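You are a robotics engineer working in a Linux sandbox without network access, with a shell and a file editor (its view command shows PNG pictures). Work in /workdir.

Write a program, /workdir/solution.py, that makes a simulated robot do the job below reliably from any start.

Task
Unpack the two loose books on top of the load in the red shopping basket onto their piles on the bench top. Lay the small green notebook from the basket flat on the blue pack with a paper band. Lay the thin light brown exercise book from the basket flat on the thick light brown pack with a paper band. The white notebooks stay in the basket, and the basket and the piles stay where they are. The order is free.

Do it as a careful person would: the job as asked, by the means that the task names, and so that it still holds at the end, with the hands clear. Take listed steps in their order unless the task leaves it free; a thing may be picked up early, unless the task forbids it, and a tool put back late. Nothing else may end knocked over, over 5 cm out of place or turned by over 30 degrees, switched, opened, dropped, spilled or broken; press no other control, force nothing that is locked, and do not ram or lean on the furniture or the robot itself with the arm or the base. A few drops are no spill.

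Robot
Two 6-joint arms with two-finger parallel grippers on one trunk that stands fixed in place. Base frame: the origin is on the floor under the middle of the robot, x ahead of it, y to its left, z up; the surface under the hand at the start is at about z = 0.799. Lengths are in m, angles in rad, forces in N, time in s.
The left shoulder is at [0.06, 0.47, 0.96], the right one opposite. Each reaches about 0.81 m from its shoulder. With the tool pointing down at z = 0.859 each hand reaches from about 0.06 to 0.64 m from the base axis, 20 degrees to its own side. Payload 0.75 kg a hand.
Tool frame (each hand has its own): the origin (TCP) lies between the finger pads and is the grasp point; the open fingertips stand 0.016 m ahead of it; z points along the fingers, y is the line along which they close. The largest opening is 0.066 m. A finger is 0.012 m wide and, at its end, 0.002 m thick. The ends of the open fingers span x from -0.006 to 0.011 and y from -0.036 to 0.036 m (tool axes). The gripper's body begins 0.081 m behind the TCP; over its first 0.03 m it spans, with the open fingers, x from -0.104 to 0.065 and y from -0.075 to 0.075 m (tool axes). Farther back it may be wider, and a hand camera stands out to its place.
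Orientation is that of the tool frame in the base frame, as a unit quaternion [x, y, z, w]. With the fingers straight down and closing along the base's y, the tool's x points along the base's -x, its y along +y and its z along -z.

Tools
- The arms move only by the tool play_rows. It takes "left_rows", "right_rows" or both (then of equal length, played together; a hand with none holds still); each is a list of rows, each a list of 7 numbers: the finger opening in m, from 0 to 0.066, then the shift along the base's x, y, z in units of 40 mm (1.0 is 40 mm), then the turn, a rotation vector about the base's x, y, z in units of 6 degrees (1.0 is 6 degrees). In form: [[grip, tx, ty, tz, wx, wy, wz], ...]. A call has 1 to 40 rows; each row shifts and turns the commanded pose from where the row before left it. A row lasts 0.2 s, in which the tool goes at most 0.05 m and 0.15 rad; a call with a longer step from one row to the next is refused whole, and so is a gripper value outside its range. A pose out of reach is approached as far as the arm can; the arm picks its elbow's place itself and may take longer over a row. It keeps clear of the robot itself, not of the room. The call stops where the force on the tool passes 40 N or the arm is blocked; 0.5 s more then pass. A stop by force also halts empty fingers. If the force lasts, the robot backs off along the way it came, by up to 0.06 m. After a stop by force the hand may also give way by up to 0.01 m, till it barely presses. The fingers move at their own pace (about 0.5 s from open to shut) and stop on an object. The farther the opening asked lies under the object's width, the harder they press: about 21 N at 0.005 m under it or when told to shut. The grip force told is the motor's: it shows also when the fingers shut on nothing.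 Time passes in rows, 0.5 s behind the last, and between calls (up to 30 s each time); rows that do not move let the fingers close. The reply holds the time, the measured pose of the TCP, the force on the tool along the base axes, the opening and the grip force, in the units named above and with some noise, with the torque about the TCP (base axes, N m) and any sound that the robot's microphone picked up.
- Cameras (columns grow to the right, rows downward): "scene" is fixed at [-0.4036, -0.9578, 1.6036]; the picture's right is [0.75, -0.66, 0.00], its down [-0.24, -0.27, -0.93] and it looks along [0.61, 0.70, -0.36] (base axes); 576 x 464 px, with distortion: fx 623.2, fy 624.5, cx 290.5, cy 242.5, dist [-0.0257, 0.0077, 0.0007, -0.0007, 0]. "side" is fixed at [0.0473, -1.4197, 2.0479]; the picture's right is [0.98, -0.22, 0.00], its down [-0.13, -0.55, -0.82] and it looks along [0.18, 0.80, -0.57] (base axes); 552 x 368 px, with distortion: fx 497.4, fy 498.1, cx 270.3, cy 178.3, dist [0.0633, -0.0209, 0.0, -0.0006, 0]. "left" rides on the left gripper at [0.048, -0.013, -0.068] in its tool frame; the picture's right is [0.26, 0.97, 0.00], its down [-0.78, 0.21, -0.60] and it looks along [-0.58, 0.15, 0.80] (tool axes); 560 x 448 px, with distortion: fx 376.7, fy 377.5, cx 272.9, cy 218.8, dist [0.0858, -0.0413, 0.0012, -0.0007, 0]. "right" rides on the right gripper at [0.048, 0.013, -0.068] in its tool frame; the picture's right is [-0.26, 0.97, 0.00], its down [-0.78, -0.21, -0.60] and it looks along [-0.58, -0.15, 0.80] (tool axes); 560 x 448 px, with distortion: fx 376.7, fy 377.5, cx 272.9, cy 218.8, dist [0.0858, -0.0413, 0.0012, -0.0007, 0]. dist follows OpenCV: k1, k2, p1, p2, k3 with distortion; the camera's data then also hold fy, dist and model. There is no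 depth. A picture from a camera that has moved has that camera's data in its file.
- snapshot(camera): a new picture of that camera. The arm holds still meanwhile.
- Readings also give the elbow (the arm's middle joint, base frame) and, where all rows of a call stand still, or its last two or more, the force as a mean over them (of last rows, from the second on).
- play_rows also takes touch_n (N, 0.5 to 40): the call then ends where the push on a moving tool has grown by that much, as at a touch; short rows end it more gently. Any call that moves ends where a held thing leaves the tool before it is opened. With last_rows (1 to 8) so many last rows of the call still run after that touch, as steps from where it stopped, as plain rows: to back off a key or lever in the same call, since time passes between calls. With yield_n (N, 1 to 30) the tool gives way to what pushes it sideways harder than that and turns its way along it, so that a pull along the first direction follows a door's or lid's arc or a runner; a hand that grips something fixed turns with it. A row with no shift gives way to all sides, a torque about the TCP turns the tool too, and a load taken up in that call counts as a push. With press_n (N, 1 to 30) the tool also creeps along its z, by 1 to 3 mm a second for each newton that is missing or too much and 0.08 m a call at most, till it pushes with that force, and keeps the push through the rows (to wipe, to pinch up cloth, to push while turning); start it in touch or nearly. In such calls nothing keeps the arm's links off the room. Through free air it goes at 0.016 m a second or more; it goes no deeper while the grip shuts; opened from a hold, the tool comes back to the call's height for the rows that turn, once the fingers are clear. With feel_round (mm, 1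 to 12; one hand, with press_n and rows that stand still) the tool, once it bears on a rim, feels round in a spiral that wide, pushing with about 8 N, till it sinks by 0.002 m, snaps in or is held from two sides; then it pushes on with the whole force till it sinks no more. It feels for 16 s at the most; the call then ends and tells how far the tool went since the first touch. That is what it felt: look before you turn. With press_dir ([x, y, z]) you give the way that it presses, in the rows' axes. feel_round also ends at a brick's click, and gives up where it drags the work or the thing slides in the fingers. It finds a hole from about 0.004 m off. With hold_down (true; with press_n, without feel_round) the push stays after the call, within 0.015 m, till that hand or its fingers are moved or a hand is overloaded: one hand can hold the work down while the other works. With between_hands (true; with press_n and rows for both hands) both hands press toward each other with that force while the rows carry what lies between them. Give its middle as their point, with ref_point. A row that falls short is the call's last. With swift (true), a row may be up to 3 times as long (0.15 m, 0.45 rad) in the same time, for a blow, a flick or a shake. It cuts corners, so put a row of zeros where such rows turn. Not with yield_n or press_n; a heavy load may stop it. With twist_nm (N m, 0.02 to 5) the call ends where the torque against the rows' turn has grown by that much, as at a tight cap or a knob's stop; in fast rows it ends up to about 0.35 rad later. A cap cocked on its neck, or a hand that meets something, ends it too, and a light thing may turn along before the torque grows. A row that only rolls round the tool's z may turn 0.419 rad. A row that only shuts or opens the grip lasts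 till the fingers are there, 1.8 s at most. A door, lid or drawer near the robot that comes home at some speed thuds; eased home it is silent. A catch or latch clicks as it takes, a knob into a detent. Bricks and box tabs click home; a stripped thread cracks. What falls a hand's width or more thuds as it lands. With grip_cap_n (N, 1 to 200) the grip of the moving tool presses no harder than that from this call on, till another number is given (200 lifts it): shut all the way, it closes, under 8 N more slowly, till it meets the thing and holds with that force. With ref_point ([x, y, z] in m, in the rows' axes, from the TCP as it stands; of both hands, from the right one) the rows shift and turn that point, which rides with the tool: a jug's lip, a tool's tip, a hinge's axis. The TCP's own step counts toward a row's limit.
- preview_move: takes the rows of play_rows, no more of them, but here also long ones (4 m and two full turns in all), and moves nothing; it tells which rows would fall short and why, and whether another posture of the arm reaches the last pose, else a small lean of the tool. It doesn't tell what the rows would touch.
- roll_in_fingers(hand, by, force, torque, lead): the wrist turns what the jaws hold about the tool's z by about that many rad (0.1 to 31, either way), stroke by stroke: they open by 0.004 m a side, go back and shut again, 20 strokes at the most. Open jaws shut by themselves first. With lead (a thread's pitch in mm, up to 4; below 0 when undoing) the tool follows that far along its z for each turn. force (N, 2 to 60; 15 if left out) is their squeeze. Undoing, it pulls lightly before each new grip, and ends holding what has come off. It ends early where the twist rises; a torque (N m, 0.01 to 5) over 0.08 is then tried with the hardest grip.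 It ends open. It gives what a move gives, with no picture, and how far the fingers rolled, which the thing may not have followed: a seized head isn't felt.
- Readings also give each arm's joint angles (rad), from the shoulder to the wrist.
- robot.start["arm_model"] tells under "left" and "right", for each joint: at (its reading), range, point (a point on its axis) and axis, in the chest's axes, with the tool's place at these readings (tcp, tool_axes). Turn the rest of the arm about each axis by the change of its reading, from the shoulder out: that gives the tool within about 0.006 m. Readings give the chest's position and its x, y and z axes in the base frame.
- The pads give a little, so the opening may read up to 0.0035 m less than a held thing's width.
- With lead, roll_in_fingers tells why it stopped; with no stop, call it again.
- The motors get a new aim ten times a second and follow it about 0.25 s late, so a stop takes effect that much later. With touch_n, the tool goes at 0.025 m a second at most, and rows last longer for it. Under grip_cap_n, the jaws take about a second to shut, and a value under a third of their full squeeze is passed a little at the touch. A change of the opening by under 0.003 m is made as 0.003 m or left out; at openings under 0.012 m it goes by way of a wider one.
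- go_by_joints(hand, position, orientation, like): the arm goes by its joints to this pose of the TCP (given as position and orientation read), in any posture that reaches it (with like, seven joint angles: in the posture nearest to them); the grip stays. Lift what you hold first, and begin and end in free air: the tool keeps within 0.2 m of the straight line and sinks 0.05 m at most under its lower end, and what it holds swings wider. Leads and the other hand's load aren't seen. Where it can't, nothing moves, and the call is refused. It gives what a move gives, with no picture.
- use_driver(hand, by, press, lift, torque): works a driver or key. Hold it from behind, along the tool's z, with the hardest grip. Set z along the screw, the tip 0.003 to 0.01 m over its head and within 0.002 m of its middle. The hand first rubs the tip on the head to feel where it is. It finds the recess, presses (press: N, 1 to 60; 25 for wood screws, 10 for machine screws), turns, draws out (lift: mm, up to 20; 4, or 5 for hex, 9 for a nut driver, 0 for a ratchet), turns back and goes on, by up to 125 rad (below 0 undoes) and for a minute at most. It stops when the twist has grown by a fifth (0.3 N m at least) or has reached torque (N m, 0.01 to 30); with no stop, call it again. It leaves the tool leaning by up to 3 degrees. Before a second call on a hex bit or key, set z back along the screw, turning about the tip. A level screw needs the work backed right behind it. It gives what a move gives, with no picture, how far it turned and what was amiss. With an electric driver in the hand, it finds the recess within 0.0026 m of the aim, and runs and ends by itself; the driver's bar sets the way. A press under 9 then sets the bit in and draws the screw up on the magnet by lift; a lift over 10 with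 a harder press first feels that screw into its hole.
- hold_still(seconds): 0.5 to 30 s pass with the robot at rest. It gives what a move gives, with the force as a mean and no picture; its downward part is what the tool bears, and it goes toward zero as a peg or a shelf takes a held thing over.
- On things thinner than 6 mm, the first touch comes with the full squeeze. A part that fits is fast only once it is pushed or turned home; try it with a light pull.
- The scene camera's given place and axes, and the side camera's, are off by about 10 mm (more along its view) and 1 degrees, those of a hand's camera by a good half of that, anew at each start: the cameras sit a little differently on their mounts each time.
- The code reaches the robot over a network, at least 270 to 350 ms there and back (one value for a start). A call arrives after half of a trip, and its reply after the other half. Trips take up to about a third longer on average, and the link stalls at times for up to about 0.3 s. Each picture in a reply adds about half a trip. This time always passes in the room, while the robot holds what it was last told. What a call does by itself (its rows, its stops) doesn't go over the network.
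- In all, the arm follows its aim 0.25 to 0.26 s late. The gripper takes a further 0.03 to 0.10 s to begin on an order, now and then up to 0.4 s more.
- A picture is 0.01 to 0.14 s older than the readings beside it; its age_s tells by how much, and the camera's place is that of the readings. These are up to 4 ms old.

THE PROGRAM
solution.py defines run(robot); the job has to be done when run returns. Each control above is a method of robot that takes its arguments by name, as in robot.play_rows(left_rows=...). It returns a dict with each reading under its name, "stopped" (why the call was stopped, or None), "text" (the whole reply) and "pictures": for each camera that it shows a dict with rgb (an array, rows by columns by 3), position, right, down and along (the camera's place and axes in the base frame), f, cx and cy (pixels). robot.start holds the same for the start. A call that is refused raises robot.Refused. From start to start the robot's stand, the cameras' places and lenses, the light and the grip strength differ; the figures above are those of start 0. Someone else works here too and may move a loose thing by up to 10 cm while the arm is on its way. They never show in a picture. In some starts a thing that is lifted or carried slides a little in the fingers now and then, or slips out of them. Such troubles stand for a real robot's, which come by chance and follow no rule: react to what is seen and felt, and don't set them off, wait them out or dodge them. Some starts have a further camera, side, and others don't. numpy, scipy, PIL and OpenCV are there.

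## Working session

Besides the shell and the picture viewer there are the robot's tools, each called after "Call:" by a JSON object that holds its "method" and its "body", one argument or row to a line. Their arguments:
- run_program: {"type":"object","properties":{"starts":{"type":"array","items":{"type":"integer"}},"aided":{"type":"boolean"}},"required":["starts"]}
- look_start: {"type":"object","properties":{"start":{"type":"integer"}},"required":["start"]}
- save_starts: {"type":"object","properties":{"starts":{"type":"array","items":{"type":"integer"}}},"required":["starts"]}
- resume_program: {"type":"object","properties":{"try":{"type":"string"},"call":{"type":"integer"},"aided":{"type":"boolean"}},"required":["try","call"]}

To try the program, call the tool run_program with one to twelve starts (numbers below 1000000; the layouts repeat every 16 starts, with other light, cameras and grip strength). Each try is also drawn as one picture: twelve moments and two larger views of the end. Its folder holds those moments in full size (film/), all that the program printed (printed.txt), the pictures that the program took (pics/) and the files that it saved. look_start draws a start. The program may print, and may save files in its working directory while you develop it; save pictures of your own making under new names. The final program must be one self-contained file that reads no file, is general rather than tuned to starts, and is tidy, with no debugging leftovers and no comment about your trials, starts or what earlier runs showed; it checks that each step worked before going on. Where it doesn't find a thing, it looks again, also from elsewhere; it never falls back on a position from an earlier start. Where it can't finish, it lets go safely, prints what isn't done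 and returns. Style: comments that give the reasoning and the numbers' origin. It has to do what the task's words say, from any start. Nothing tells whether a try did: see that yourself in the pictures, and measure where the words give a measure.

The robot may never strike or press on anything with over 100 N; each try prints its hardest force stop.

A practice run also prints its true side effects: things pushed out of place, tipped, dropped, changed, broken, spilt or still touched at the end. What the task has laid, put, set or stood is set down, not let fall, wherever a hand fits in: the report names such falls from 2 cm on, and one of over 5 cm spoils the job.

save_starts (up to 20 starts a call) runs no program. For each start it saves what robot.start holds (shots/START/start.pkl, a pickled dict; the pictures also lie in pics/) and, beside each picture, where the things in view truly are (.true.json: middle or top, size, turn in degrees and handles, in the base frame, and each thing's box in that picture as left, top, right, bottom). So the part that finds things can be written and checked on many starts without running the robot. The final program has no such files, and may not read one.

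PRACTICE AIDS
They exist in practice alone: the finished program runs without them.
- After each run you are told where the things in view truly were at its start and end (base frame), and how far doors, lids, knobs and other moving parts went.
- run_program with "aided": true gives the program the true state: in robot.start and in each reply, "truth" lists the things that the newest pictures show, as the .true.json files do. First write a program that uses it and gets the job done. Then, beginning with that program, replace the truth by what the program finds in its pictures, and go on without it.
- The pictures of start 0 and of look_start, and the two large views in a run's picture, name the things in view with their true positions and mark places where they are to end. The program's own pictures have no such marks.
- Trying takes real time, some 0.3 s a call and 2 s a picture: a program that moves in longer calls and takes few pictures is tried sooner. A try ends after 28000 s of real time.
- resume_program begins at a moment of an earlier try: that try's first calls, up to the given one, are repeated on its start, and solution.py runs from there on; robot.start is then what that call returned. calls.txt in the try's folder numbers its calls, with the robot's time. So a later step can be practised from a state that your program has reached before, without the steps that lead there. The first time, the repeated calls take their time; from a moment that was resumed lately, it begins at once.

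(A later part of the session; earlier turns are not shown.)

View /workdir/v/a.png

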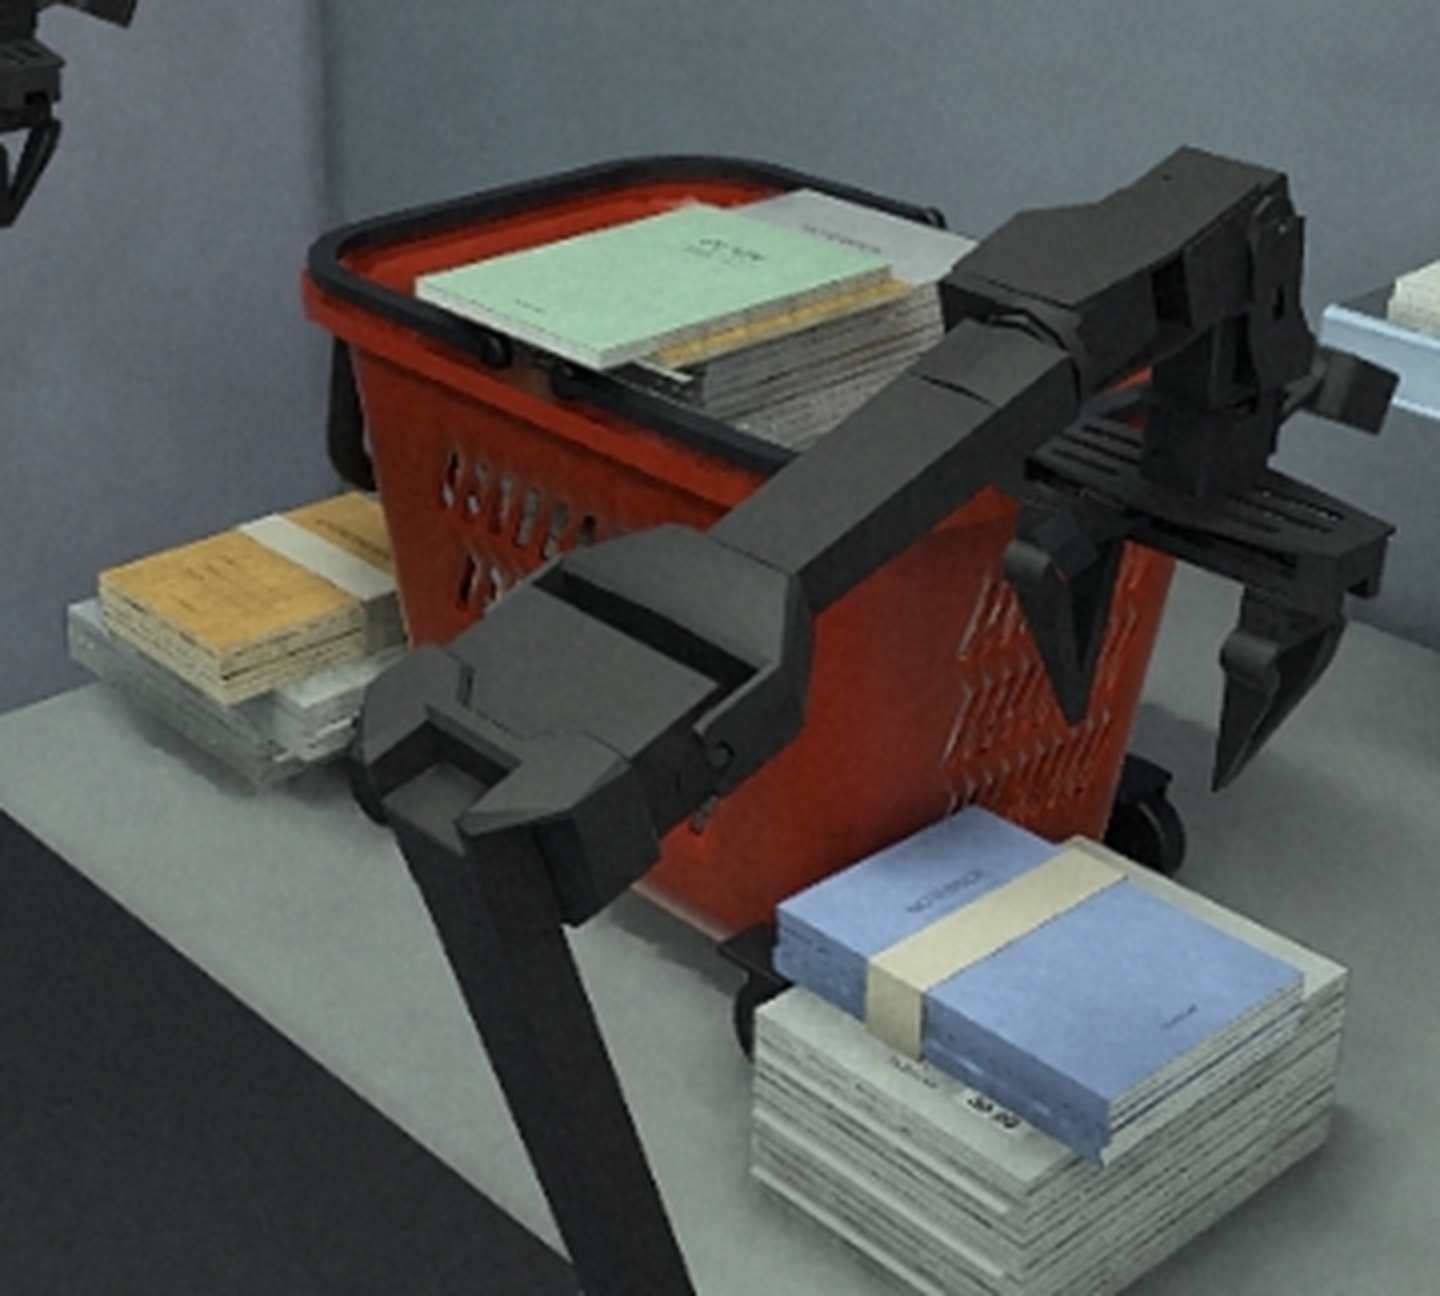

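View /workdir/v/b.png

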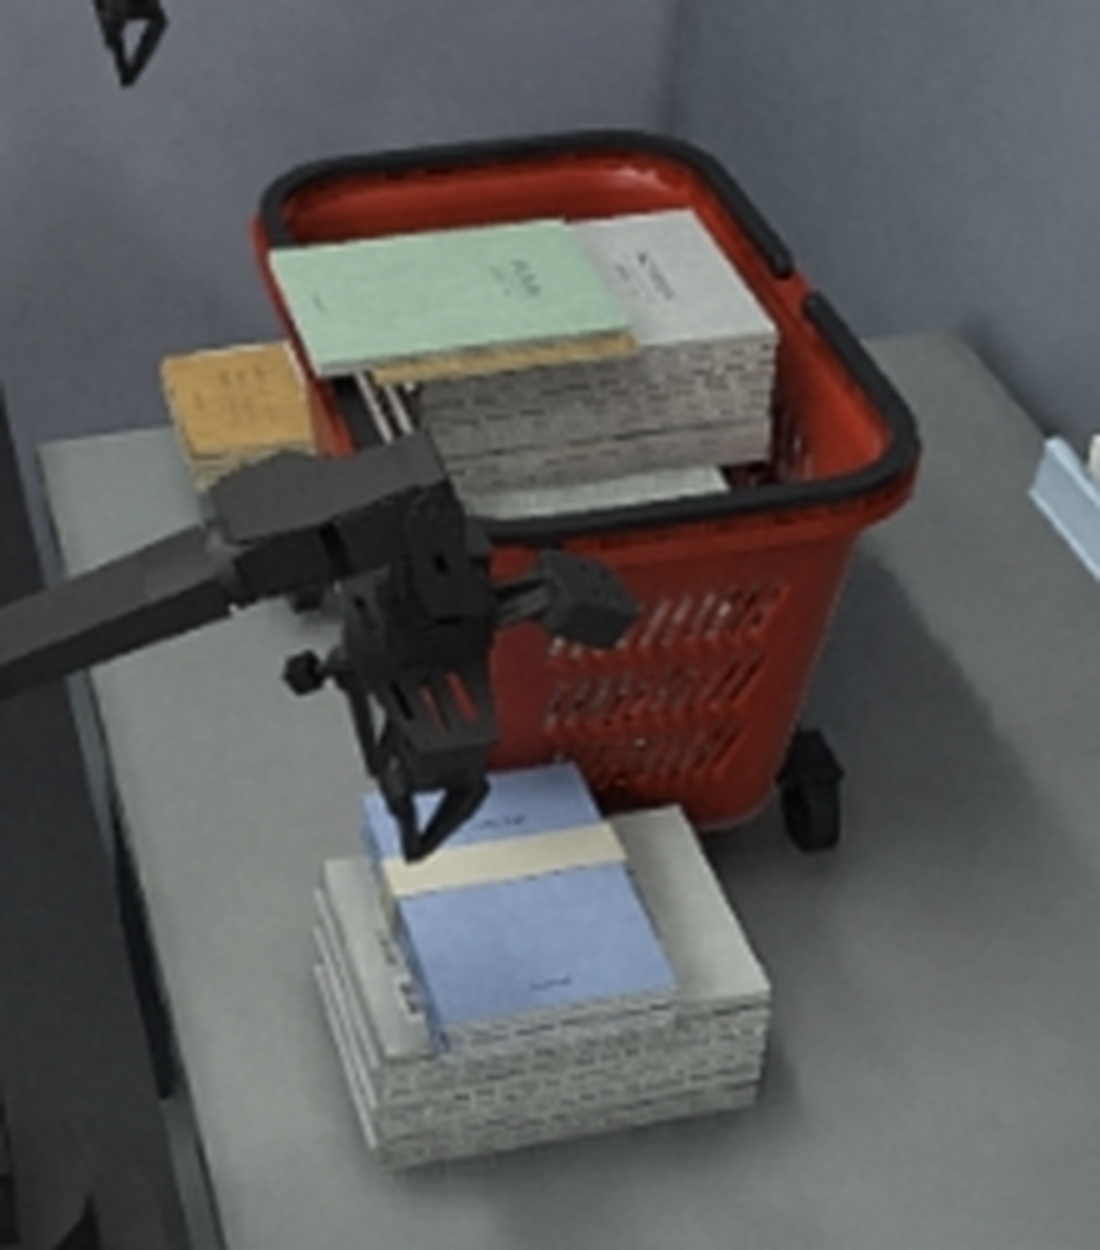

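View /workdir/v/scene0.png

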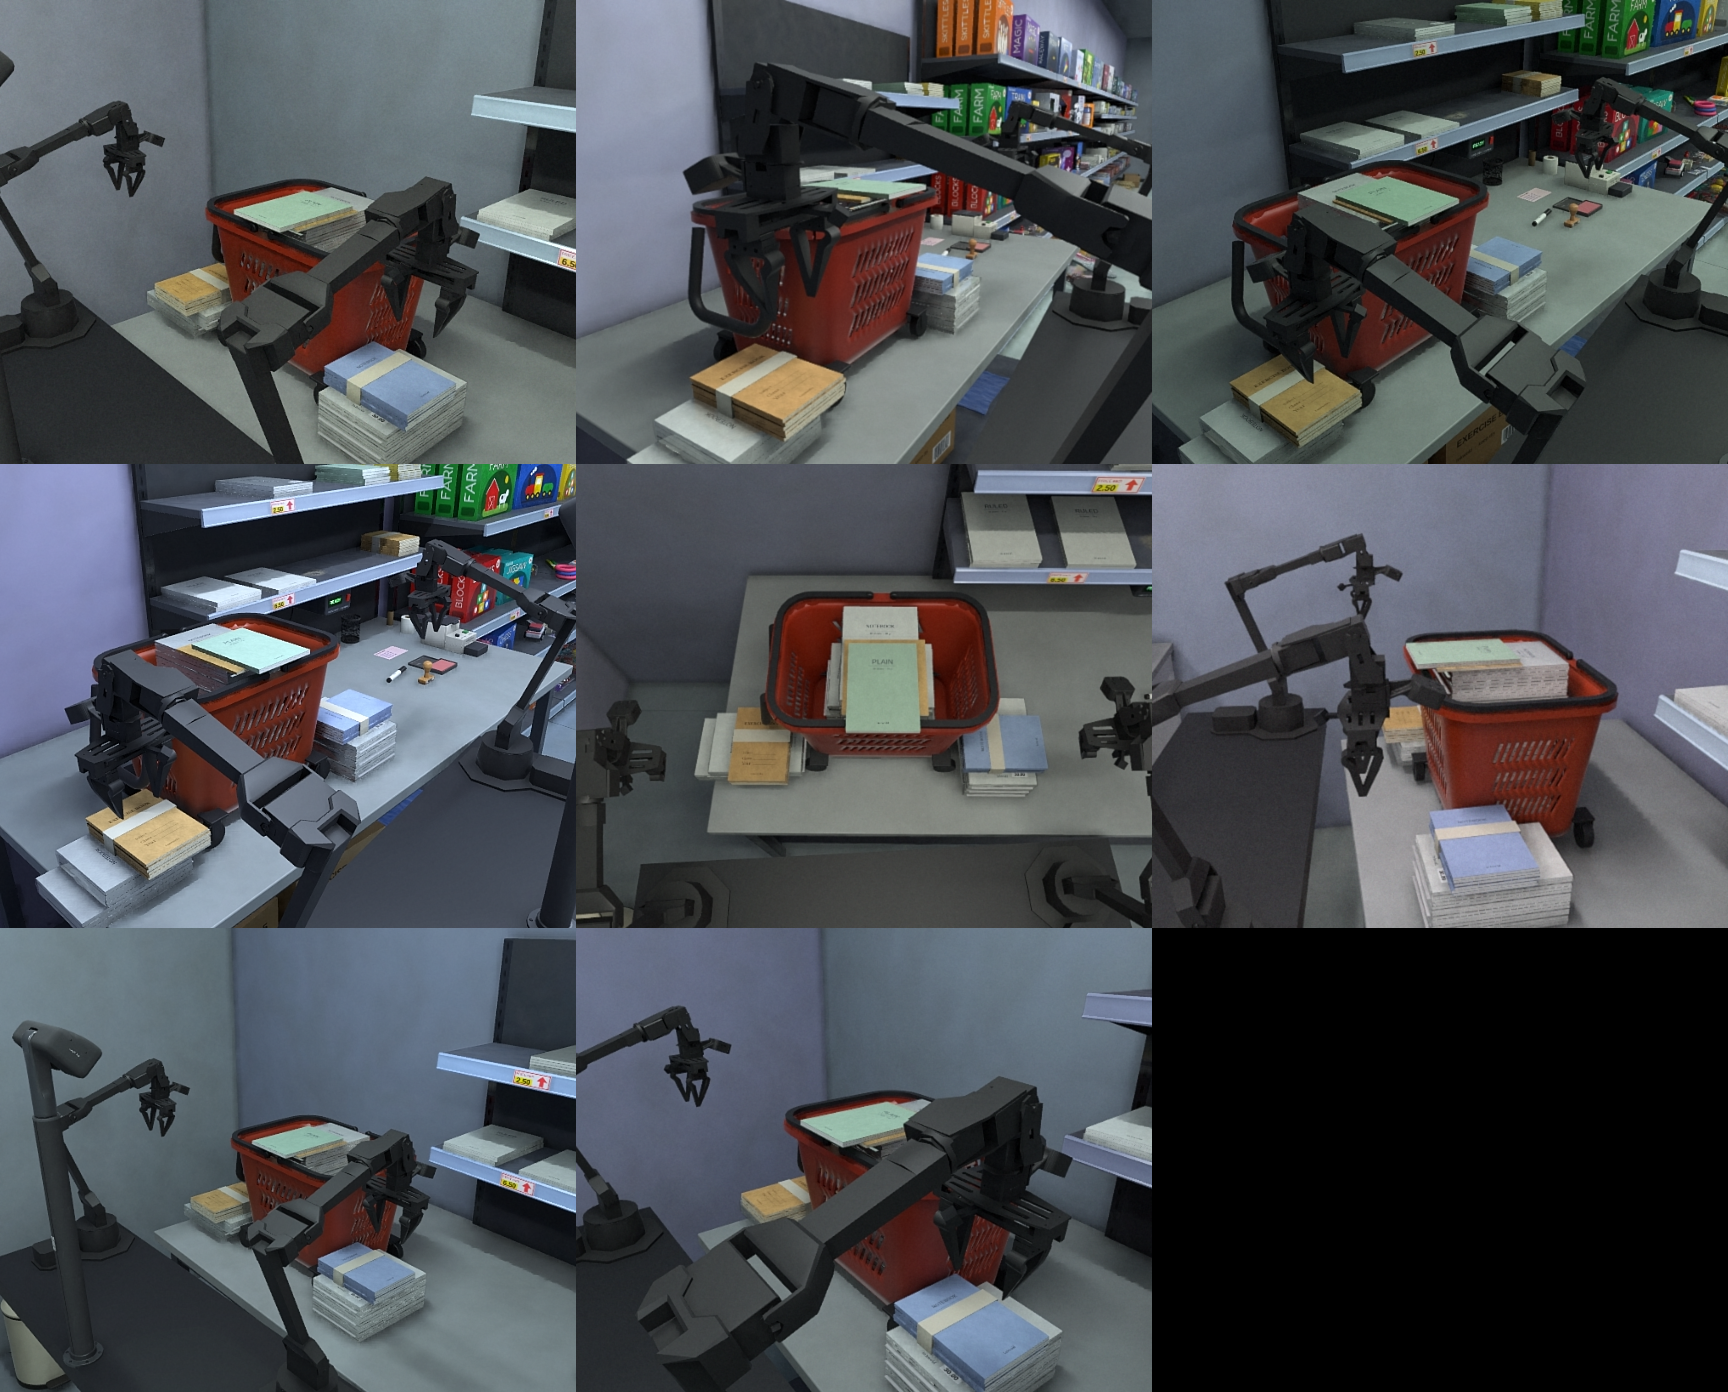

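```bash
cd /workdir; python3 - <<'E'
from PIL import Image
import json
for s in range(16):
    for c in ['scene','side']:
        j=json.load(open(f'shots/{s}/pics/000_{c}.json')); print(s,c,j['position'],j['along'],j['f'],end=' | ')
    j=json.load(open(f'shots/{s}/pics/000_left.json')); print(j['position'],j['along'],j['f'],Image.open(f'shots/{s}/pics/000_left.png').size)
Image.open('shots/4/pics/000_scene.png').crop((100,110,500,350)).resize((1600,960),Image.LANCZOS).save('v/a.png')
E
```

```text
0 scene [-0.4036, -0.9578, 1.6036] [0.6111, 0.7033, -0.3634] 623.2 | 0 side [0.0473, -1.4197, 2.0479] [0.1824, 0.8043, -0.5655] 497.4 | [0.2533, 0.4568, 1.2254] [0.5704, 0.1548, -0.8067] 376.7 (560, 448)
1 scene [0.0136, 0.8098, 1.3325] [0.4744, -0.8431, -0.2531] 471.6 | 1 side [-0.0755, -0.4777, 1.7993] [0.5016, 0.5048, -0.7026] 420.8 | [0.2525, 0.4581, 1.2257] [0.5705, 0.1518, -0.8072] 376.7 (560, 448)
2 scene [-0.2357, 0.9619, 1.6753] [0.5032, -0.7381, -0.4494] 623.2 | 2 side [-0.0014, -0.5339, 1.8204] [0.4218, 0.5161, -0.7455] 368.5 | [0.2528, 0.457, 1.2257] [0.5692, 0.1529, -0.8078] 376.7 (560, 448)
3 scene [-0.3256, 0.9144, 1.6608] [0.5559, -0.716, -0.4223] 623.2 | 3 side [-0.181, 1.0865, 2.305] [0.3227, -0.6306, -0.7058] 497.4 | [0.2533, 0.4573, 1.2249] [0.5692, 0.152, -0.8081] 376.7 (560, 448)
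4 scene [0.0017, 0.022, 2.0435] [0.4284, -0.024, -0.9033] 461.6 | 4 side [-0.5388, -0.9563, 2.2362] [0.54, 0.537, -0.6481] 497.4 | [0.2527, 0.4581, 1.2256] [0.5713, 0.15, -0.807] 376.7 (560, 448)
5 scene [0.3069, -1.2207, 1.5601] [0.116, 0.9266, -0.3578] 623.2 | 5 side [0.0319, -0.5093, 1.8606] [0.3835, 0.5212, -0.7624] 443.0 | [0.2528, 0.4576, 1.2262] [0.5724, 0.1514, -0.8058] 376.7 (560, 448)
6 scene [-0.6341, -1.1923, 1.7573] [0.6178, 0.6958, -0.3664] 623.2 | 6 side [-0.0421, -0.5294, 1.7988] [0.4381, 0.5625, -0.7012] 417.9 | [0.2531, 0.4569, 1.2259] [0.5714, 0.1535, -0.8062] 376.7 (560, 448)
7 scene [-0.0932, -0.7529, 1.4957] [0.5589, 0.7272, -0.3985] 503.1 | 7 side [0.0181, 0.558, 1.8426] [0.3287, -0.5489, -0.7686] 367.5 | [0.253, 0.4583, 1.2255] [0.5696, 0.1526, -0.8076] 376.7 (560, 448)
8 scene [0.3625, -0.8564, 1.5222] [0.1455, 0.8726, -0.4663] 453.3 | 8 side [-0.0544, -0.6579, 2.1434] [0.3718, 0.4596, -0.8066] 497.4 | [0.2531, 0.4581, 1.2252] [0.5693, 0.1535, -0.8077] 376.7 (560, 448)
9 scene [0.1057, -1.6398, 1.503] [0.1915, 0.9561, -0.2219] 623.2 | 9 side [-0.1122, 0.614, 2.1576] [0.3692, -0.455, -0.8103] 497.4 | [0.2528, 0.4581, 1.2254] [0.5698, 0.1494, -0.8082] 376.7 (560, 448)
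10 scene [-0.0638, -0.7906, 1.3084] [0.6142, 0.7648, -0.1944] 525.9 | 10 side [-0.5378, -1.0335, 2.0969] [0.5614, 0.6009, -0.569] 497.4 | [0.2533, 0.4571, 1.2256] [0.5699, 0.1542, -0.8071] 376.7 (560, 448)
11 scene [-0.3894, -0.8613, 1.6638] [0.6344, 0.6531, -0.4136] 623.2 | 11 side [0.003, 0.4573, 1.8557] [0.4031, -0.4703, -0.7851] 412.6 | [0.2528, 0.458, 1.2252] [0.569, 0.1536, -0.8079] 376.7 (560, 448)
12 scene [-0.0257, 0.8005, 1.326] [0.5477, -0.7981, -0.251] 476.2 | 12 side [0.1219, -0.7364, 1.6306] [0.3822, 0.7337, -0.5617] 369.7 | [0.2529, 0.457, 1.2259] [0.5725, 0.1537, -0.8054] 376.7 (560, 448)
13 scene [-0.084, -0.7345, 1.4593] [0.5879, 0.7284, -0.352] 514.6 | 13 side [-0.0809, 0.8561, 1.9653] [0.375, -0.6321, -0.6781] 497.4 | [0.253, 0.457, 1.2253] [0.57, 0.1535, -0.8072] 376.7 (560, 448)
14 scene [-0.1189, -0.6856, 1.512] [0.6103, 0.6777, -0.4102] 503.5 | 14 side [0.0497, 0.6207, 2.2262] [0.2499, -0.4665, -0.8485] 497.4 | [0.2529, 0.458, 1.2254] [0.5693, 0.1528, -0.8078] 376.7 (560, 448)
15 scene [0.0159, -0.8232, 1.3522] [0.5081, 0.8222, -0.2567] 510.3 | 15 side [-0.1797, 0.8457, 1.908] [0.4142, -0.6467, -0.6404] 497.4 | [0.2527, 0.4578, 1.2257] [0.5687, 0.1541, -0.808] 376.7 (560, 448)
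```

View /workdir/v/a.png

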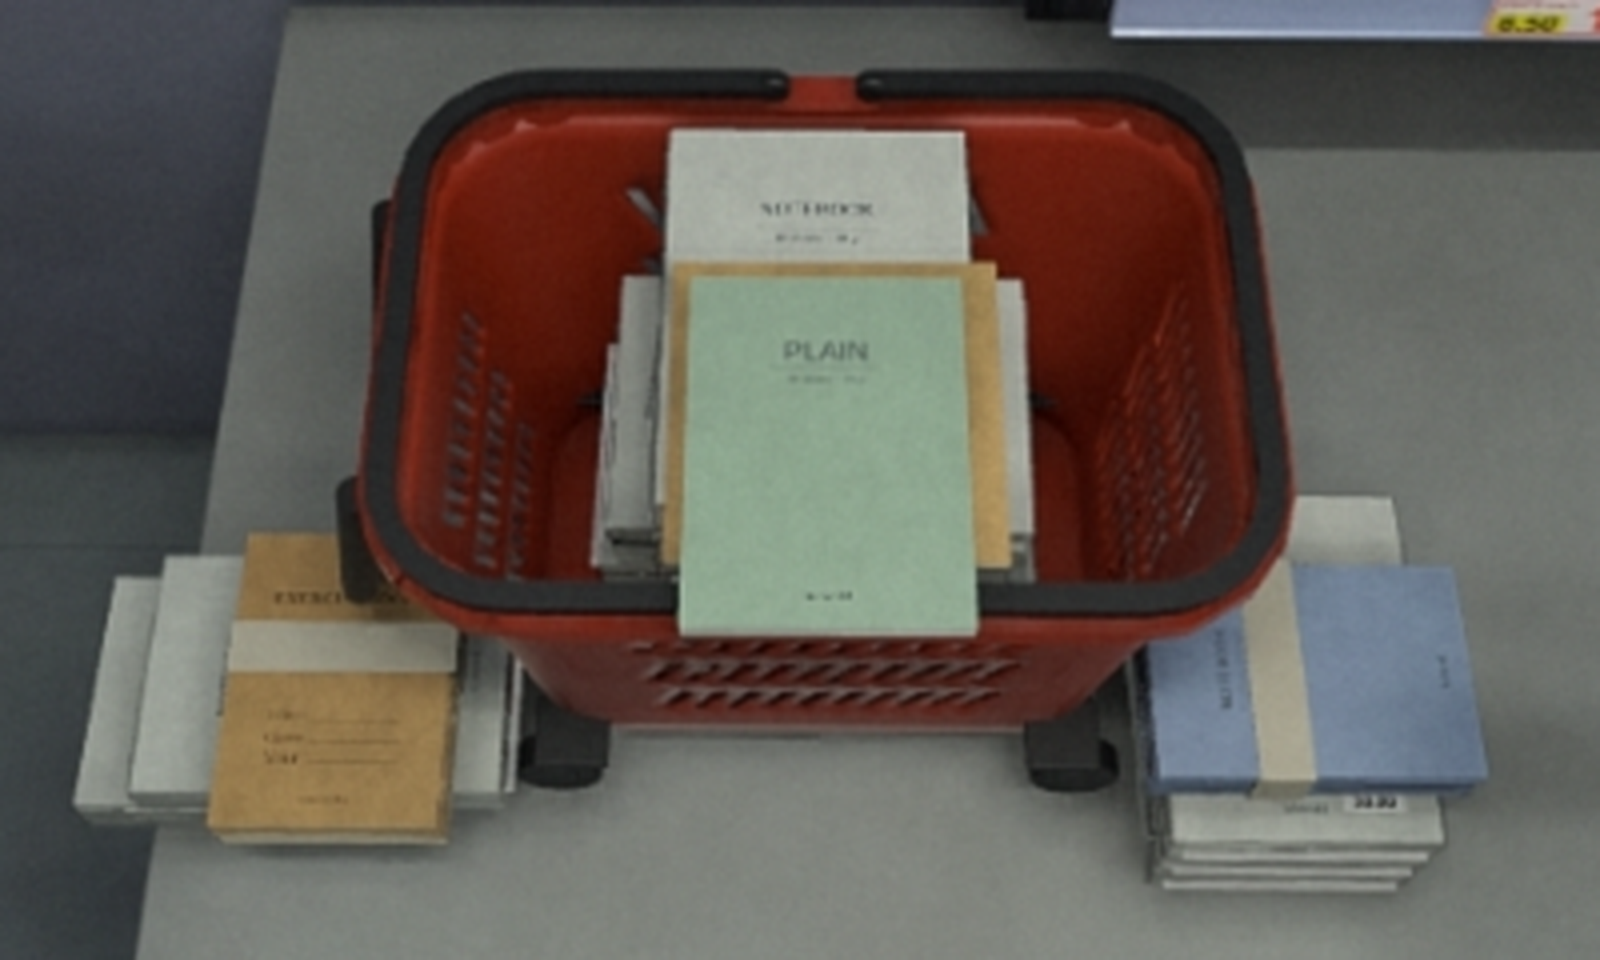

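View /workdir/v/scene1.png

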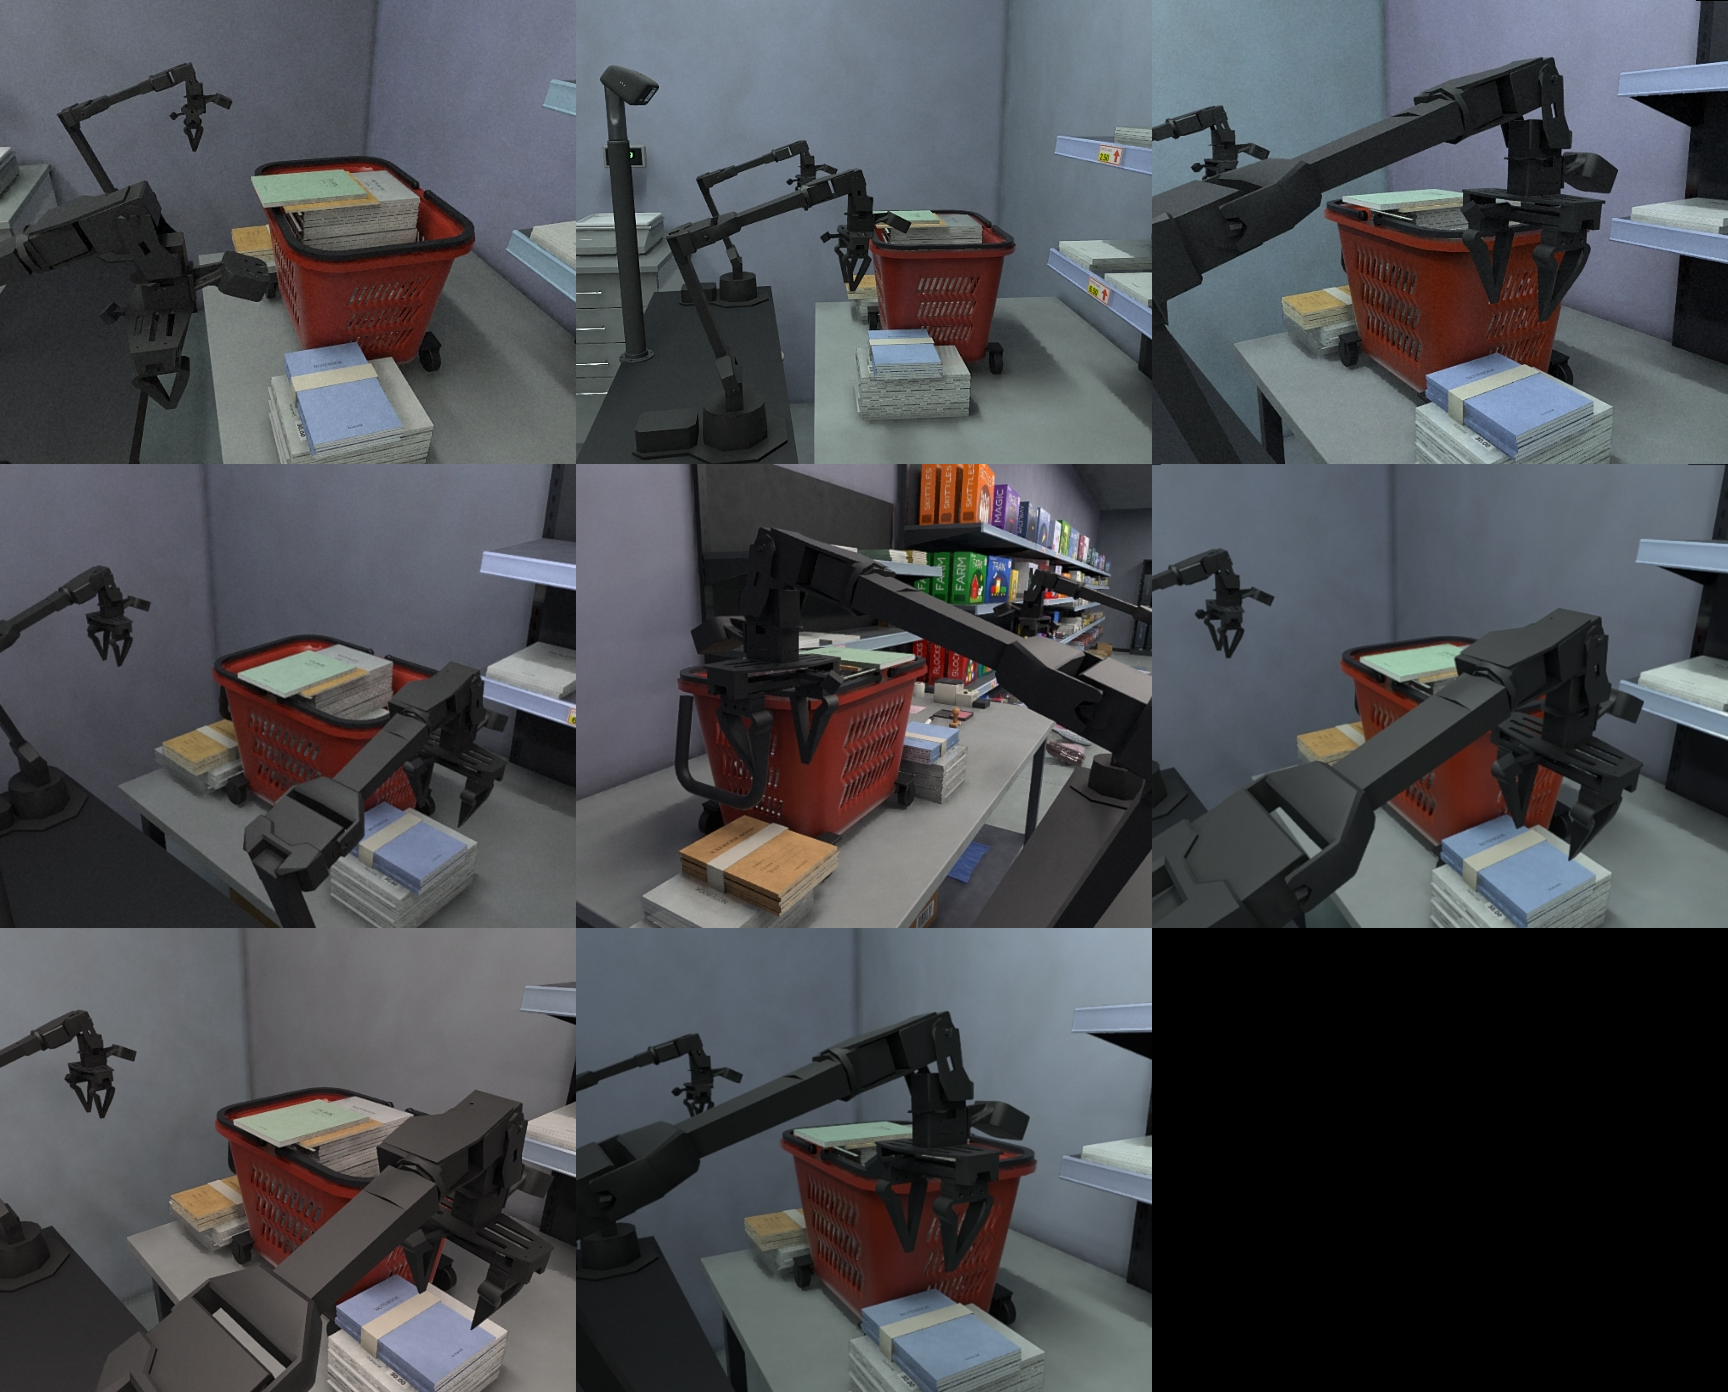

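```bash
cd /workdir; cat > kin.py <<'E'
import numpy as np, pickle
from scipy.spatial.transform import Rotation as Rot
from scipy.optimize import least_squares
S=pickle.load(open('/workdir/shots/0/start.pkl','rb'))
def fk(hand,q,S=S):
    m=S['arm_model'][hand]; R=np.eye(3); t=np.zeros(3)
    for a,p,ax,qq in zip(m['at'],m['point'],m['axis'],q):
        ax=np.array(ax); n=np.linalg.norm(ax)
        if n<.5: continue
        r=Rot.from_rotvec(ax/n*(qq-a)).as_matrix(); p=np.array(p)
        t=t+R@(p-r@p); R=R@r
    return R@np.array(m['tcp'])+t+np.array(S['chest position']), R@np.array(m['tool_axes']).T
IDX=[0,1,3,4,5,6]
def ik(hand,p,R,q0):
    def f(x):
        q=np.zeros(7); q[IDX]=x; pp,RR=fk(hand,q)
        return np.r_[pp-p,0.2*Rot.from_matrix(RR@R.T).as_rotvec()]
    r=least_squares(f,np.array(q0)[IDX]); q=np.zeros(7); q[IDX]=r.x
    return q,np.linalg.norm(r.fun)
def level(hand,yaw,pitch=0,up=True):
    yaw,pitch=np.radians([yaw,pitch])
    z=np.array([np.cos(yaw)*np.cos(pitch),np.sin(yaw)*np.cos(pitch),-np.sin(pitch)])
    x=np.array([-np.sin(yaw),np.cos(yaw),0])*(1 if (hand=='right')==up else -1)
    return np.c_[x,np.cross(z,x),z]
if __name__=='__main__':
    np.set_printoptions(precision=2,suppress=True)
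    for up in (True,False):
      q=[1.2,0.3,0,1.0,1.5,-1.2,0 if up else 3]
      print('cam up',up)
      for p,yaw,pit in [((.30,-.02,1.21),0,0),((.36,-.02,1.19),0,0),((.45,.025,1.19),-7,0),((.45,.025,1.22),-7,0),((.45,.0,1.22),10,0),((.36,-.2,1.23),20,0),((.36,-.4,1.2),30,0),((.38,-.5,1.1),50,0),((.40,-.5,1.0),70,0),((.41,-.43,.95),90,0),((.5,-.41,.95),95,0),((.5,-.41,.95),95,10),((.41,-.43,.95),90,15),((.32,-.334,.95),0,0)]:
        q,e=ik('right',np.array(p),level('right',yaw,pit,up),q); print(p,yaw,pit,q,round(e,4))
    q=[1.2,0.3,0,1.0,1.5,-1.2,0]
    print('left')
    for p,yaw,pit in [((.30,-.02,1.21),0,0),((.39,-.02,1.19),0,0),((.49,.0,1.19),4,0),((.49,.0,1.22),4,10),((.49,.0,1.22),-15,10),((.36,.2,1.23),-10,0),((.30,.4,1.2),-10,0),((.3,.4,1.1),-10,0),((.3,.4,1.0),0,0),((.3,.296,.93),0,0),((.3,.296,.93),0,15),((.22,.296,.95),0,0),((.41,.38,.93),-90,0)]:
        q,e=ik('left',np.array(p),level('left',yaw,pit,True),q); print(p,yaw,pit,q,round(e,4))
E
python3 kin.py
```

```text
cam up True
(0.3, -0.02, 1.21) 0 0 [ 1.48  0.32  0.    1.3   1.57 -1.48  0.05] 0.0
(0.36, -0.02, 1.19) 0 0 [ 1.35  0.36  0.    1.3   1.55 -1.35  0.1 ] 0.0
(0.45, 0.025, 1.19) -7 0 [ 1.22  0.84  0.    0.49  1.63 -1.35 -0.26] 0.0
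(0.45, 0.025, 1.22) -7 0 [ 1.22  0.94  0.    0.2   1.67 -1.35 -0.45] 0.0041
(0.45, 0.0, 1.22) 10 0 [ 1.15  0.42  0.    1.12  1.59 -0.98 -0.04] 0.0
(0.36, -0.2, 1.23) 20 0 [ 1.06 -0.42  0.    2.08  1.46 -0.72  0.14] 0.0
(0.36, -0.4, 1.2) 30 0 [-0.23 -0.78  0.    2.4   1.62  0.76 -0.07] 0.0
(0.38, -0.5, 1.1) 50 0 [-0.76 -0.15  0.    2.3   1.53  1.63 -0.59] 0.0
(0.4, -0.5, 1.0) 70 0 [-0.68  0.32  0.    2.1   1.32  1.78 -0.88] 0.0
(0.41, -0.43, 0.95) 90 0 [-0.43  0.53  0.    1.96  1.22  1.83 -0.97] 0.0
(0.5, -0.41, 0.95) 95 0 [-0.29  0.74  0.    1.52  1.32  1.86 -0.73] 0.0
(0.5, -0.41, 0.95) 95 10 [-0.29  0.67  0.    1.52  1.2   1.77 -0.69] 0.0
(0.41, -0.43, 0.95) 90 15 [-0.41  0.39  0.    1.96  1.09  1.66 -0.86] 0.0
(0.32, -0.334, 0.95) 0 0 [ 1.15  0.16  0.    2.84  4.3   1.51 -1.7 ] 0.0
cam up False
(0.3, -0.02, 1.21) 0 0 [ 1.48  0.32  0.    1.3   1.57 -1.48  3.19] 0.0
(0.36, -0.02, 1.19) 0 0 [ 1.35  0.36  0.    1.3   1.55 -1.35  3.24] 0.0
(0.45, 0.025, 1.19) -7 0 [ 1.22  0.84  0.    0.48  1.63 -1.35  2.89] 0.0
(0.45, 0.025, 1.22) -7 0 [ 1.22  0.94  0.    0.2   1.67 -1.35  2.69] 0.0042
(0.45, 0.0, 1.22) 10 0 [ 1.15  0.42  0.    1.12  1.59 -0.98  3.1 ] 0.0
(0.36, -0.2, 1.23) 20 0 [ 1.06 -0.42  0.    2.08  1.46 -0.72  3.28] 0.0
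(0.36, -0.4, 1.2) 30 0 [-0.23 -0.78  0.    2.4   1.62  0.76  3.07] 0.0
(0.38, -0.5, 1.1) 50 0 [-0.76 -0.15  0.    2.3   1.54  1.62  2.56] 0.0
(0.4, -0.5, 1.0) 70 0 [-0.68  0.32  0.    2.1   1.32  1.78  2.26] 0.0
(0.41, -0.43, 0.95) 90 0 [-0.43  0.53  0.    1.96  1.22  1.82  2.18] 0.0
(0.5, -0.41, 0.95) 95 0 [-0.29  0.74  0.    1.52  1.32  1.86  2.41] 0.0
(0.5, -0.41, 0.95) 95 10 [-0.29  0.67  0.    1.52  1.2   1.77  2.45] 0.0
(0.41, -0.43, 0.95) 90 15 [-0.41  0.39  0.    1.96  1.1   1.66  2.28] 0.0
(0.32, -0.334, 0.95) 0 0 [1.15 0.16 0.   2.84 4.3  1.51 1.44] 0.0
left
(0.3, -0.02, 1.21) 0 0 [ 1.49  0.48  0.    1.05  1.57 -1.49 -0.04] 0.0
(0.39, -0.02, 1.19) 0 0 [ 1.31  0.55  0.    1.01  1.58 -1.31 -0.02] 0.0
(0.49, 0.0, 1.19) 4 0 [ 1.13  0.7   0.    0.74  1.62 -1.2  -0.14] 0.0
(0.49, 0.0, 1.22) 4 10 [ 1.12  0.87  0.    0.2   1.92 -1.31 -0.58] 0.0051
(0.49, 0.0, 1.22) -15 10 [ 1.05  0.47  0.    0.93  1.97 -0.86 -0.4 ] 0.0
(0.36, 0.2, 1.23) -10 0 [ 1.16 -0.33  0.    2.01  1.5  -0.99  0.13] 0.0
(0.3, 0.4, 1.2) -10 0 [ 0.69 -1.1   0.    2.5   1.86 -0.54 -0.34] 0.0
(0.3, 0.4, 1.1) -10 0 [ 0.68 -1.1   0.    2.83  1.29 -0.53  0.33] 0.0
(0.3, 0.4, 1.0) 0 0 [ 1.05 -0.45  0.    3.04  1.11 -1.31  1.08] 0.0
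(0.3, 0.296, 0.93) 0 0 [ 1.34  0.3   0.    2.73  1.34 -1.55  1.47] 0.0
(0.3, 0.296, 0.93) 0 15 [ 1.31  0.02  0.    2.73  1.43 -1.23  1.17] 0.0
(0.22, 0.296, 0.95) 0 0 [ 1.8   0.19  0.    2.74  1.79 -1.62  1.36] 0.0
(0.41, 0.38, 0.93) -90 0 [ 2.84 -0.94  0.    4.64  1.31 -1.73  2.11] 0.0
```

```bash
cd /workdir; cat > base0.py <<'E'
import numpy as np, pickle
from scipy.spatial.transform import Rotation as Rot
from scipy.optimize import least_squares
np.set_printoptions(precision=4,suppress=True,linewidth=160)
LOG=[]
def level(hand,yaw,pitch=0,roll=0):
    yaw,pitch=np.radians([yaw,pitch])
    z=np.array([np.cos(yaw)*np.cos(pitch),np.sin(yaw)*np.cos(pitch),-np.sin(pitch)])
    x=np.array([-np.sin(yaw),np.cos(yaw),0])*(1 if hand=='right' else -1)
    return np.c_[x,np.cross(z,x),z]@Rot.from_rotvec([0,0,np.radians(roll)*(1 if hand=='right' else -1)]).as_matrix()
class Arm:
    def __init__(s,robot,hand):
        s.robot=robot; s.hand=hand; s.take(robot.start); s.cp=s.p.copy(); s.cR=s.R.copy(); s.grip=0.066
    def take(s,r):
        s.r=r; h=s.hand
        s.p=np.array(r[h+'_position']); s.R=Rot.from_quat(r[h+'_orientation']).as_matrix()
        s.f=np.array(r[h+'_contact_force']); s.q=np.array(r[h+'_joint angles']); s.open=r[h+'_opening']
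    def show(s,tag=''):
        print(tag,s.hand,'t',s.r['t'],'p',s.p,'dp',(s.p-s.cp)*1000,'dR',np.degrees(Rot.from_matrix(s.R@s.cR.T).as_rotvec()).round(1),'f',s.f,'open',s.open,s.r[s.hand+'_finger_force'],'q',s.q.round(2),s.r['stopped'],list(s.r.get('pictures',{})))
    def move(s,p=None,R=None,grip=None,step=0.03,turn=0.1,n=1,**kw):
        p=s.cp if p is None else np.array(p,float); R=s.cR if R is None else R
        if grip is not None: s.grip=grip
        d=p-s.cp; w=Rot.from_matrix(R@s.cR.T).as_rotvec()
        n=int(max(n,np.ceil(np.linalg.norm(d)/step),np.ceil(np.linalg.norm(w)/turn)))
        row=[s.grip]+list(d/n/0.04)+list(np.degrees(w)/n/6)
        s.take(s.robot.play_rows(**{s.hand+'_rows':[[float(x) for x in row]]*n},**kw)); s.cp=p; s.cR=R; s.show('move')
    def joints(s,p,R,like):
        s.take(s.robot.go_by_joints(hand=s.hand,position=[float(x) for x in p],orientation=[float(x) for x in Rot.from_matrix(R).as_quat()],like=[float(x) for x in like]))
        s.cp=np.array(p,float); s.cR=R; s.show('joints')
def snap(robot,cam,tag=''):
    r=robot.snapshot(camera=cam); LOG.append((tag,cam,r)); return r
def dump():
    pickle.dump(LOG,open('log.pkl','wb'))
E
cat base0.py - > solution.py <<'E'
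def run(robot):
    try: run2(robot)
    finally: dump()
def run2(robot):
    R=Arm(robot,'right'); L=Arm(robot,'left')
    R.move(); print(R.r['text']); print(R.r.keys())
    R.move(); R.move()
    R.move([0.25,-0.47,1.25]); R.move(); R.move()
    L.move([0.25,0.47,1.25])
    R.joints([0.35,-0.40,1.30],level('right',0),[0.7,-0.8,0,2.3,1.57,-0.7,0]); print(R.r['text'])
    R.move()
    R.move([0.27,-0.02,1.32],level('right',15,20,0)); snap(robot,'right')
    R.move([0.27,-0.02,1.26],level('right',0,0)); snap(robot,'right')
    R.move([0.30,-0.02,1.215],level('right',0,0)); snap(robot,'right')
    L.joints([0.35,0.40,1.30],level('left',0),[0.7,-0.8,0,2.3,1.57,-0.7,0])
    L.move([0.30,0.2,1.26],level('left',-45,0)); snap(robot,'left')
    L.move([0.28,0.14,1.20],level('left',-40,0)); snap(robot,'left')
    r=snap(robot,'scene'); print(r['text']); snap(robot,'side')
E
```

```text
(no output)
```

Call:
{"method": "run_program", "body": {
  "starts": [0],
  "aided": true
}}

```text
start 0: the program crashed; ended at 9 s after 8 calls; force stops 0; side effects: none; picture: runs/002_start0/film.png
truly, at the start (base frame, m): small plain notebook middle [0.442, -0.024, 1.189], turned -90.0 degrees; small notebook pack of six middle [0.411, -0.334, 0.924], turned 0.0 degrees; exercise book middle [0.462, -0.023, 1.182], turned -90.0 degrees; exercise book pack of six middle [0.41, 0.296, 0.899], turned -90.0 degrees; notebook pack of five middle [0.431, -0.334, 0.887], turned -90.0 degrees; bench basket pull handle middle [0.53, 0.264, 1.025], turned to -0.0 degrees (shut 0.0, open 140.0); bench basket rear handle middle [0.531, -0.199, 1.161], turned to -0.0 degrees (shut 0.0, open 92.0); notebook pack of five middle [0.431, -0.334, 0.852], turned -90.0 degrees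; notebook pack of four middle [0.43, 0.316, 0.859], turned 0.0 degrees; notebook pack of four middle [0.43, 0.366, 0.819], turned 0.0 degrees; bench basket front handle middle [0.53, 0.163, 1.161], turned to -0.0 degrees (shut 0.0, open 92.0); notebook pack of five middle [0.431, -0.334, 0.817], turned -90.0 degrees; bench basket rear left wheel middle [0.383, -0.197, 0.83], turned to -0.0 degrees (shut 0.0, open 360.0)
truly, at the end (base frame, m): small plain notebook middle [0.442, -0.024, 1.189], turned -90.0 degrees; small notebook pack of six middle [0.411, -0.334, 0.924], turned 0.0 degrees; exercise book middle [0.462, -0.023, 1.182], turned -90.0 degrees; exercise book pack of six middle [0.41, 0.296, 0.899], turned -90.0 degrees; bench basket rear handle middle [0.531, -0.199, 1.161], turned to -0.0 degrees (shut 0.0, open 92.0); bench basket pull handle middle [0.53, 0.264, 1.025], turned to -0.0 degrees (shut 0.0, open 140.0); notebook pack of five middle [0.431, -0.334, 0.887], turned -90.0 degrees; bench basket front handle middle [0.53, 0.163, 1.161], turned to -0.0 degrees (shut 0.0, open 92.0); notebook pack of four middle [0.43, 0.316, 0.859], turned 0.0 degrees; notebook pack of five middle [0.431, -0.334, 0.852], turned -90.0 degrees
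truly, parts that move: bench basket pull handle turns from 0 (shut) to 140 (open) degrees: -0 at the start, -0 to -0 on the way, -0 at the end; bench basket rear handle turns from 0 (shut) to 92 (open) degrees: -0 at the start, -0 to -0 on the way, -0 at the end; bench basket front handle turns from 0 (shut) to 92 (open) degrees: -0 at the start, -0 to -0 on the way, -0 at the end; bench basket rear left wheel turns from 0 (shut) to 360 (open) degrees: -0 at the start, -0 to -0 on the way, -0 at the end
left_joint angles', 'left_elbow', 'right_position', 'right_orientation', 'right_contact_force', 'right_mean force', 'right_torque', 'right_opening', 'right_finger_force', 'right_joint angles', 'right_elbow', "right joints allow a turn about the tool's z of", 'chest position', 'chest axes', 'truth', 'pictures'])
move right t 1.9 p [ 0.3004 -0.4707  1.1582] dp [0. 0. 0.] dR [0. 0. 0.] f [ 0.3 -1.4  1.9] open 0.066 0.0 q [-0.   -0.34  0.    1.58 -0.    1.9   0.  ] None []
move right t 3.0 p [ 0.3004 -0.4707  1.1582] dp [0. 0. 0.] dR [0. 0. 0.] f [ 1.3 -0.7  0.4] open 0.066 0.0 q [-0.   -0.34  0.    1.58 -0.    1.9   0.  ] None []
move right t 4.6 p [ 0.2605 -0.4705  1.233 ] dp [ 10.5  -0.5 -17. ] dR [ 0.   0.7 -0. ] f [ 1.  -1.4 -7.3] open 0.066 0.0 q [-0.   -0.34  0.    1.31 -0.    2.19  0.  ] None []
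move right t 5.6 p [ 0.2604 -0.4705  1.2333] dp [ 10.4  -0.5 -16.7] dR [ 0.   0.7 -0. ] f [ 0.9 -1.7 -7.8] open 0.066 0.0 q [-0.   -0.34  0.    1.31 -0.    2.19  0.  ] None []
move right t 6.6 p [ 0.2604 -0.4705  1.2333] dp [ 10.4  -0.5 -16.7] dR [ 0.   0.7 -0. ] f [ 0.9 -1.7 -7.1] open 0.066 0.1 q [-0.   -0.34  0.    1.3  -0.    2.19  0.  ] None []
move left t 8.2 p [0.26   0.4682 1.2322] dp [ 10.   -1.8 -17.8] dR [-0.1  0.6 -0.1] f [ -1.7   1.7 -11.2] open 0.066 0.1 q [ 0.01 -0.34  0.    1.31  0.    2.19  0.01] None []
Traceback (most recent call last):
  File "solution.py", line 35, in run
    try: run2(robot)
         ~~~~^^^^^^^
  File "solution.py", line 43, in run2
    R.joints([0.35,-0.40,1.30],level('right',0),[0.7,-0.8,0,2.3,1.57,-0.7,0]); print(R.r['text'])
    ~~~~~~~~^^^^^^^^^^^^^^^^^^^^^^^^^^^^^^^^^^^^^^^^^^^^^^^^^^^^^^^^^^^^^^^^^
  File "solution.py", line 28, in joints
    s.take(s.robot.go_by_joints(hand=s.hand,position=[float(x) for x in p],orientation=[float(x) for x in Rot.from_matrix(R).as_quat()],like=[float(x) for x in like]))
           ~~~~~~~~~~~~~~~~~~~~^^^^^^^^^^^^^^^^^^^^^^^^^^^^^^^^^^^^^^^^^^^^^^^^^^^^^^^^^^^^^^^^^^^^^^^^^^^^^^^^^^^^^^^^^^^^^^^^^^^^^^^^^^^^^^^^^^^^^^^^^^^^^^^^^^^^^^^
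Refused: it found no way there; nothing moved
```

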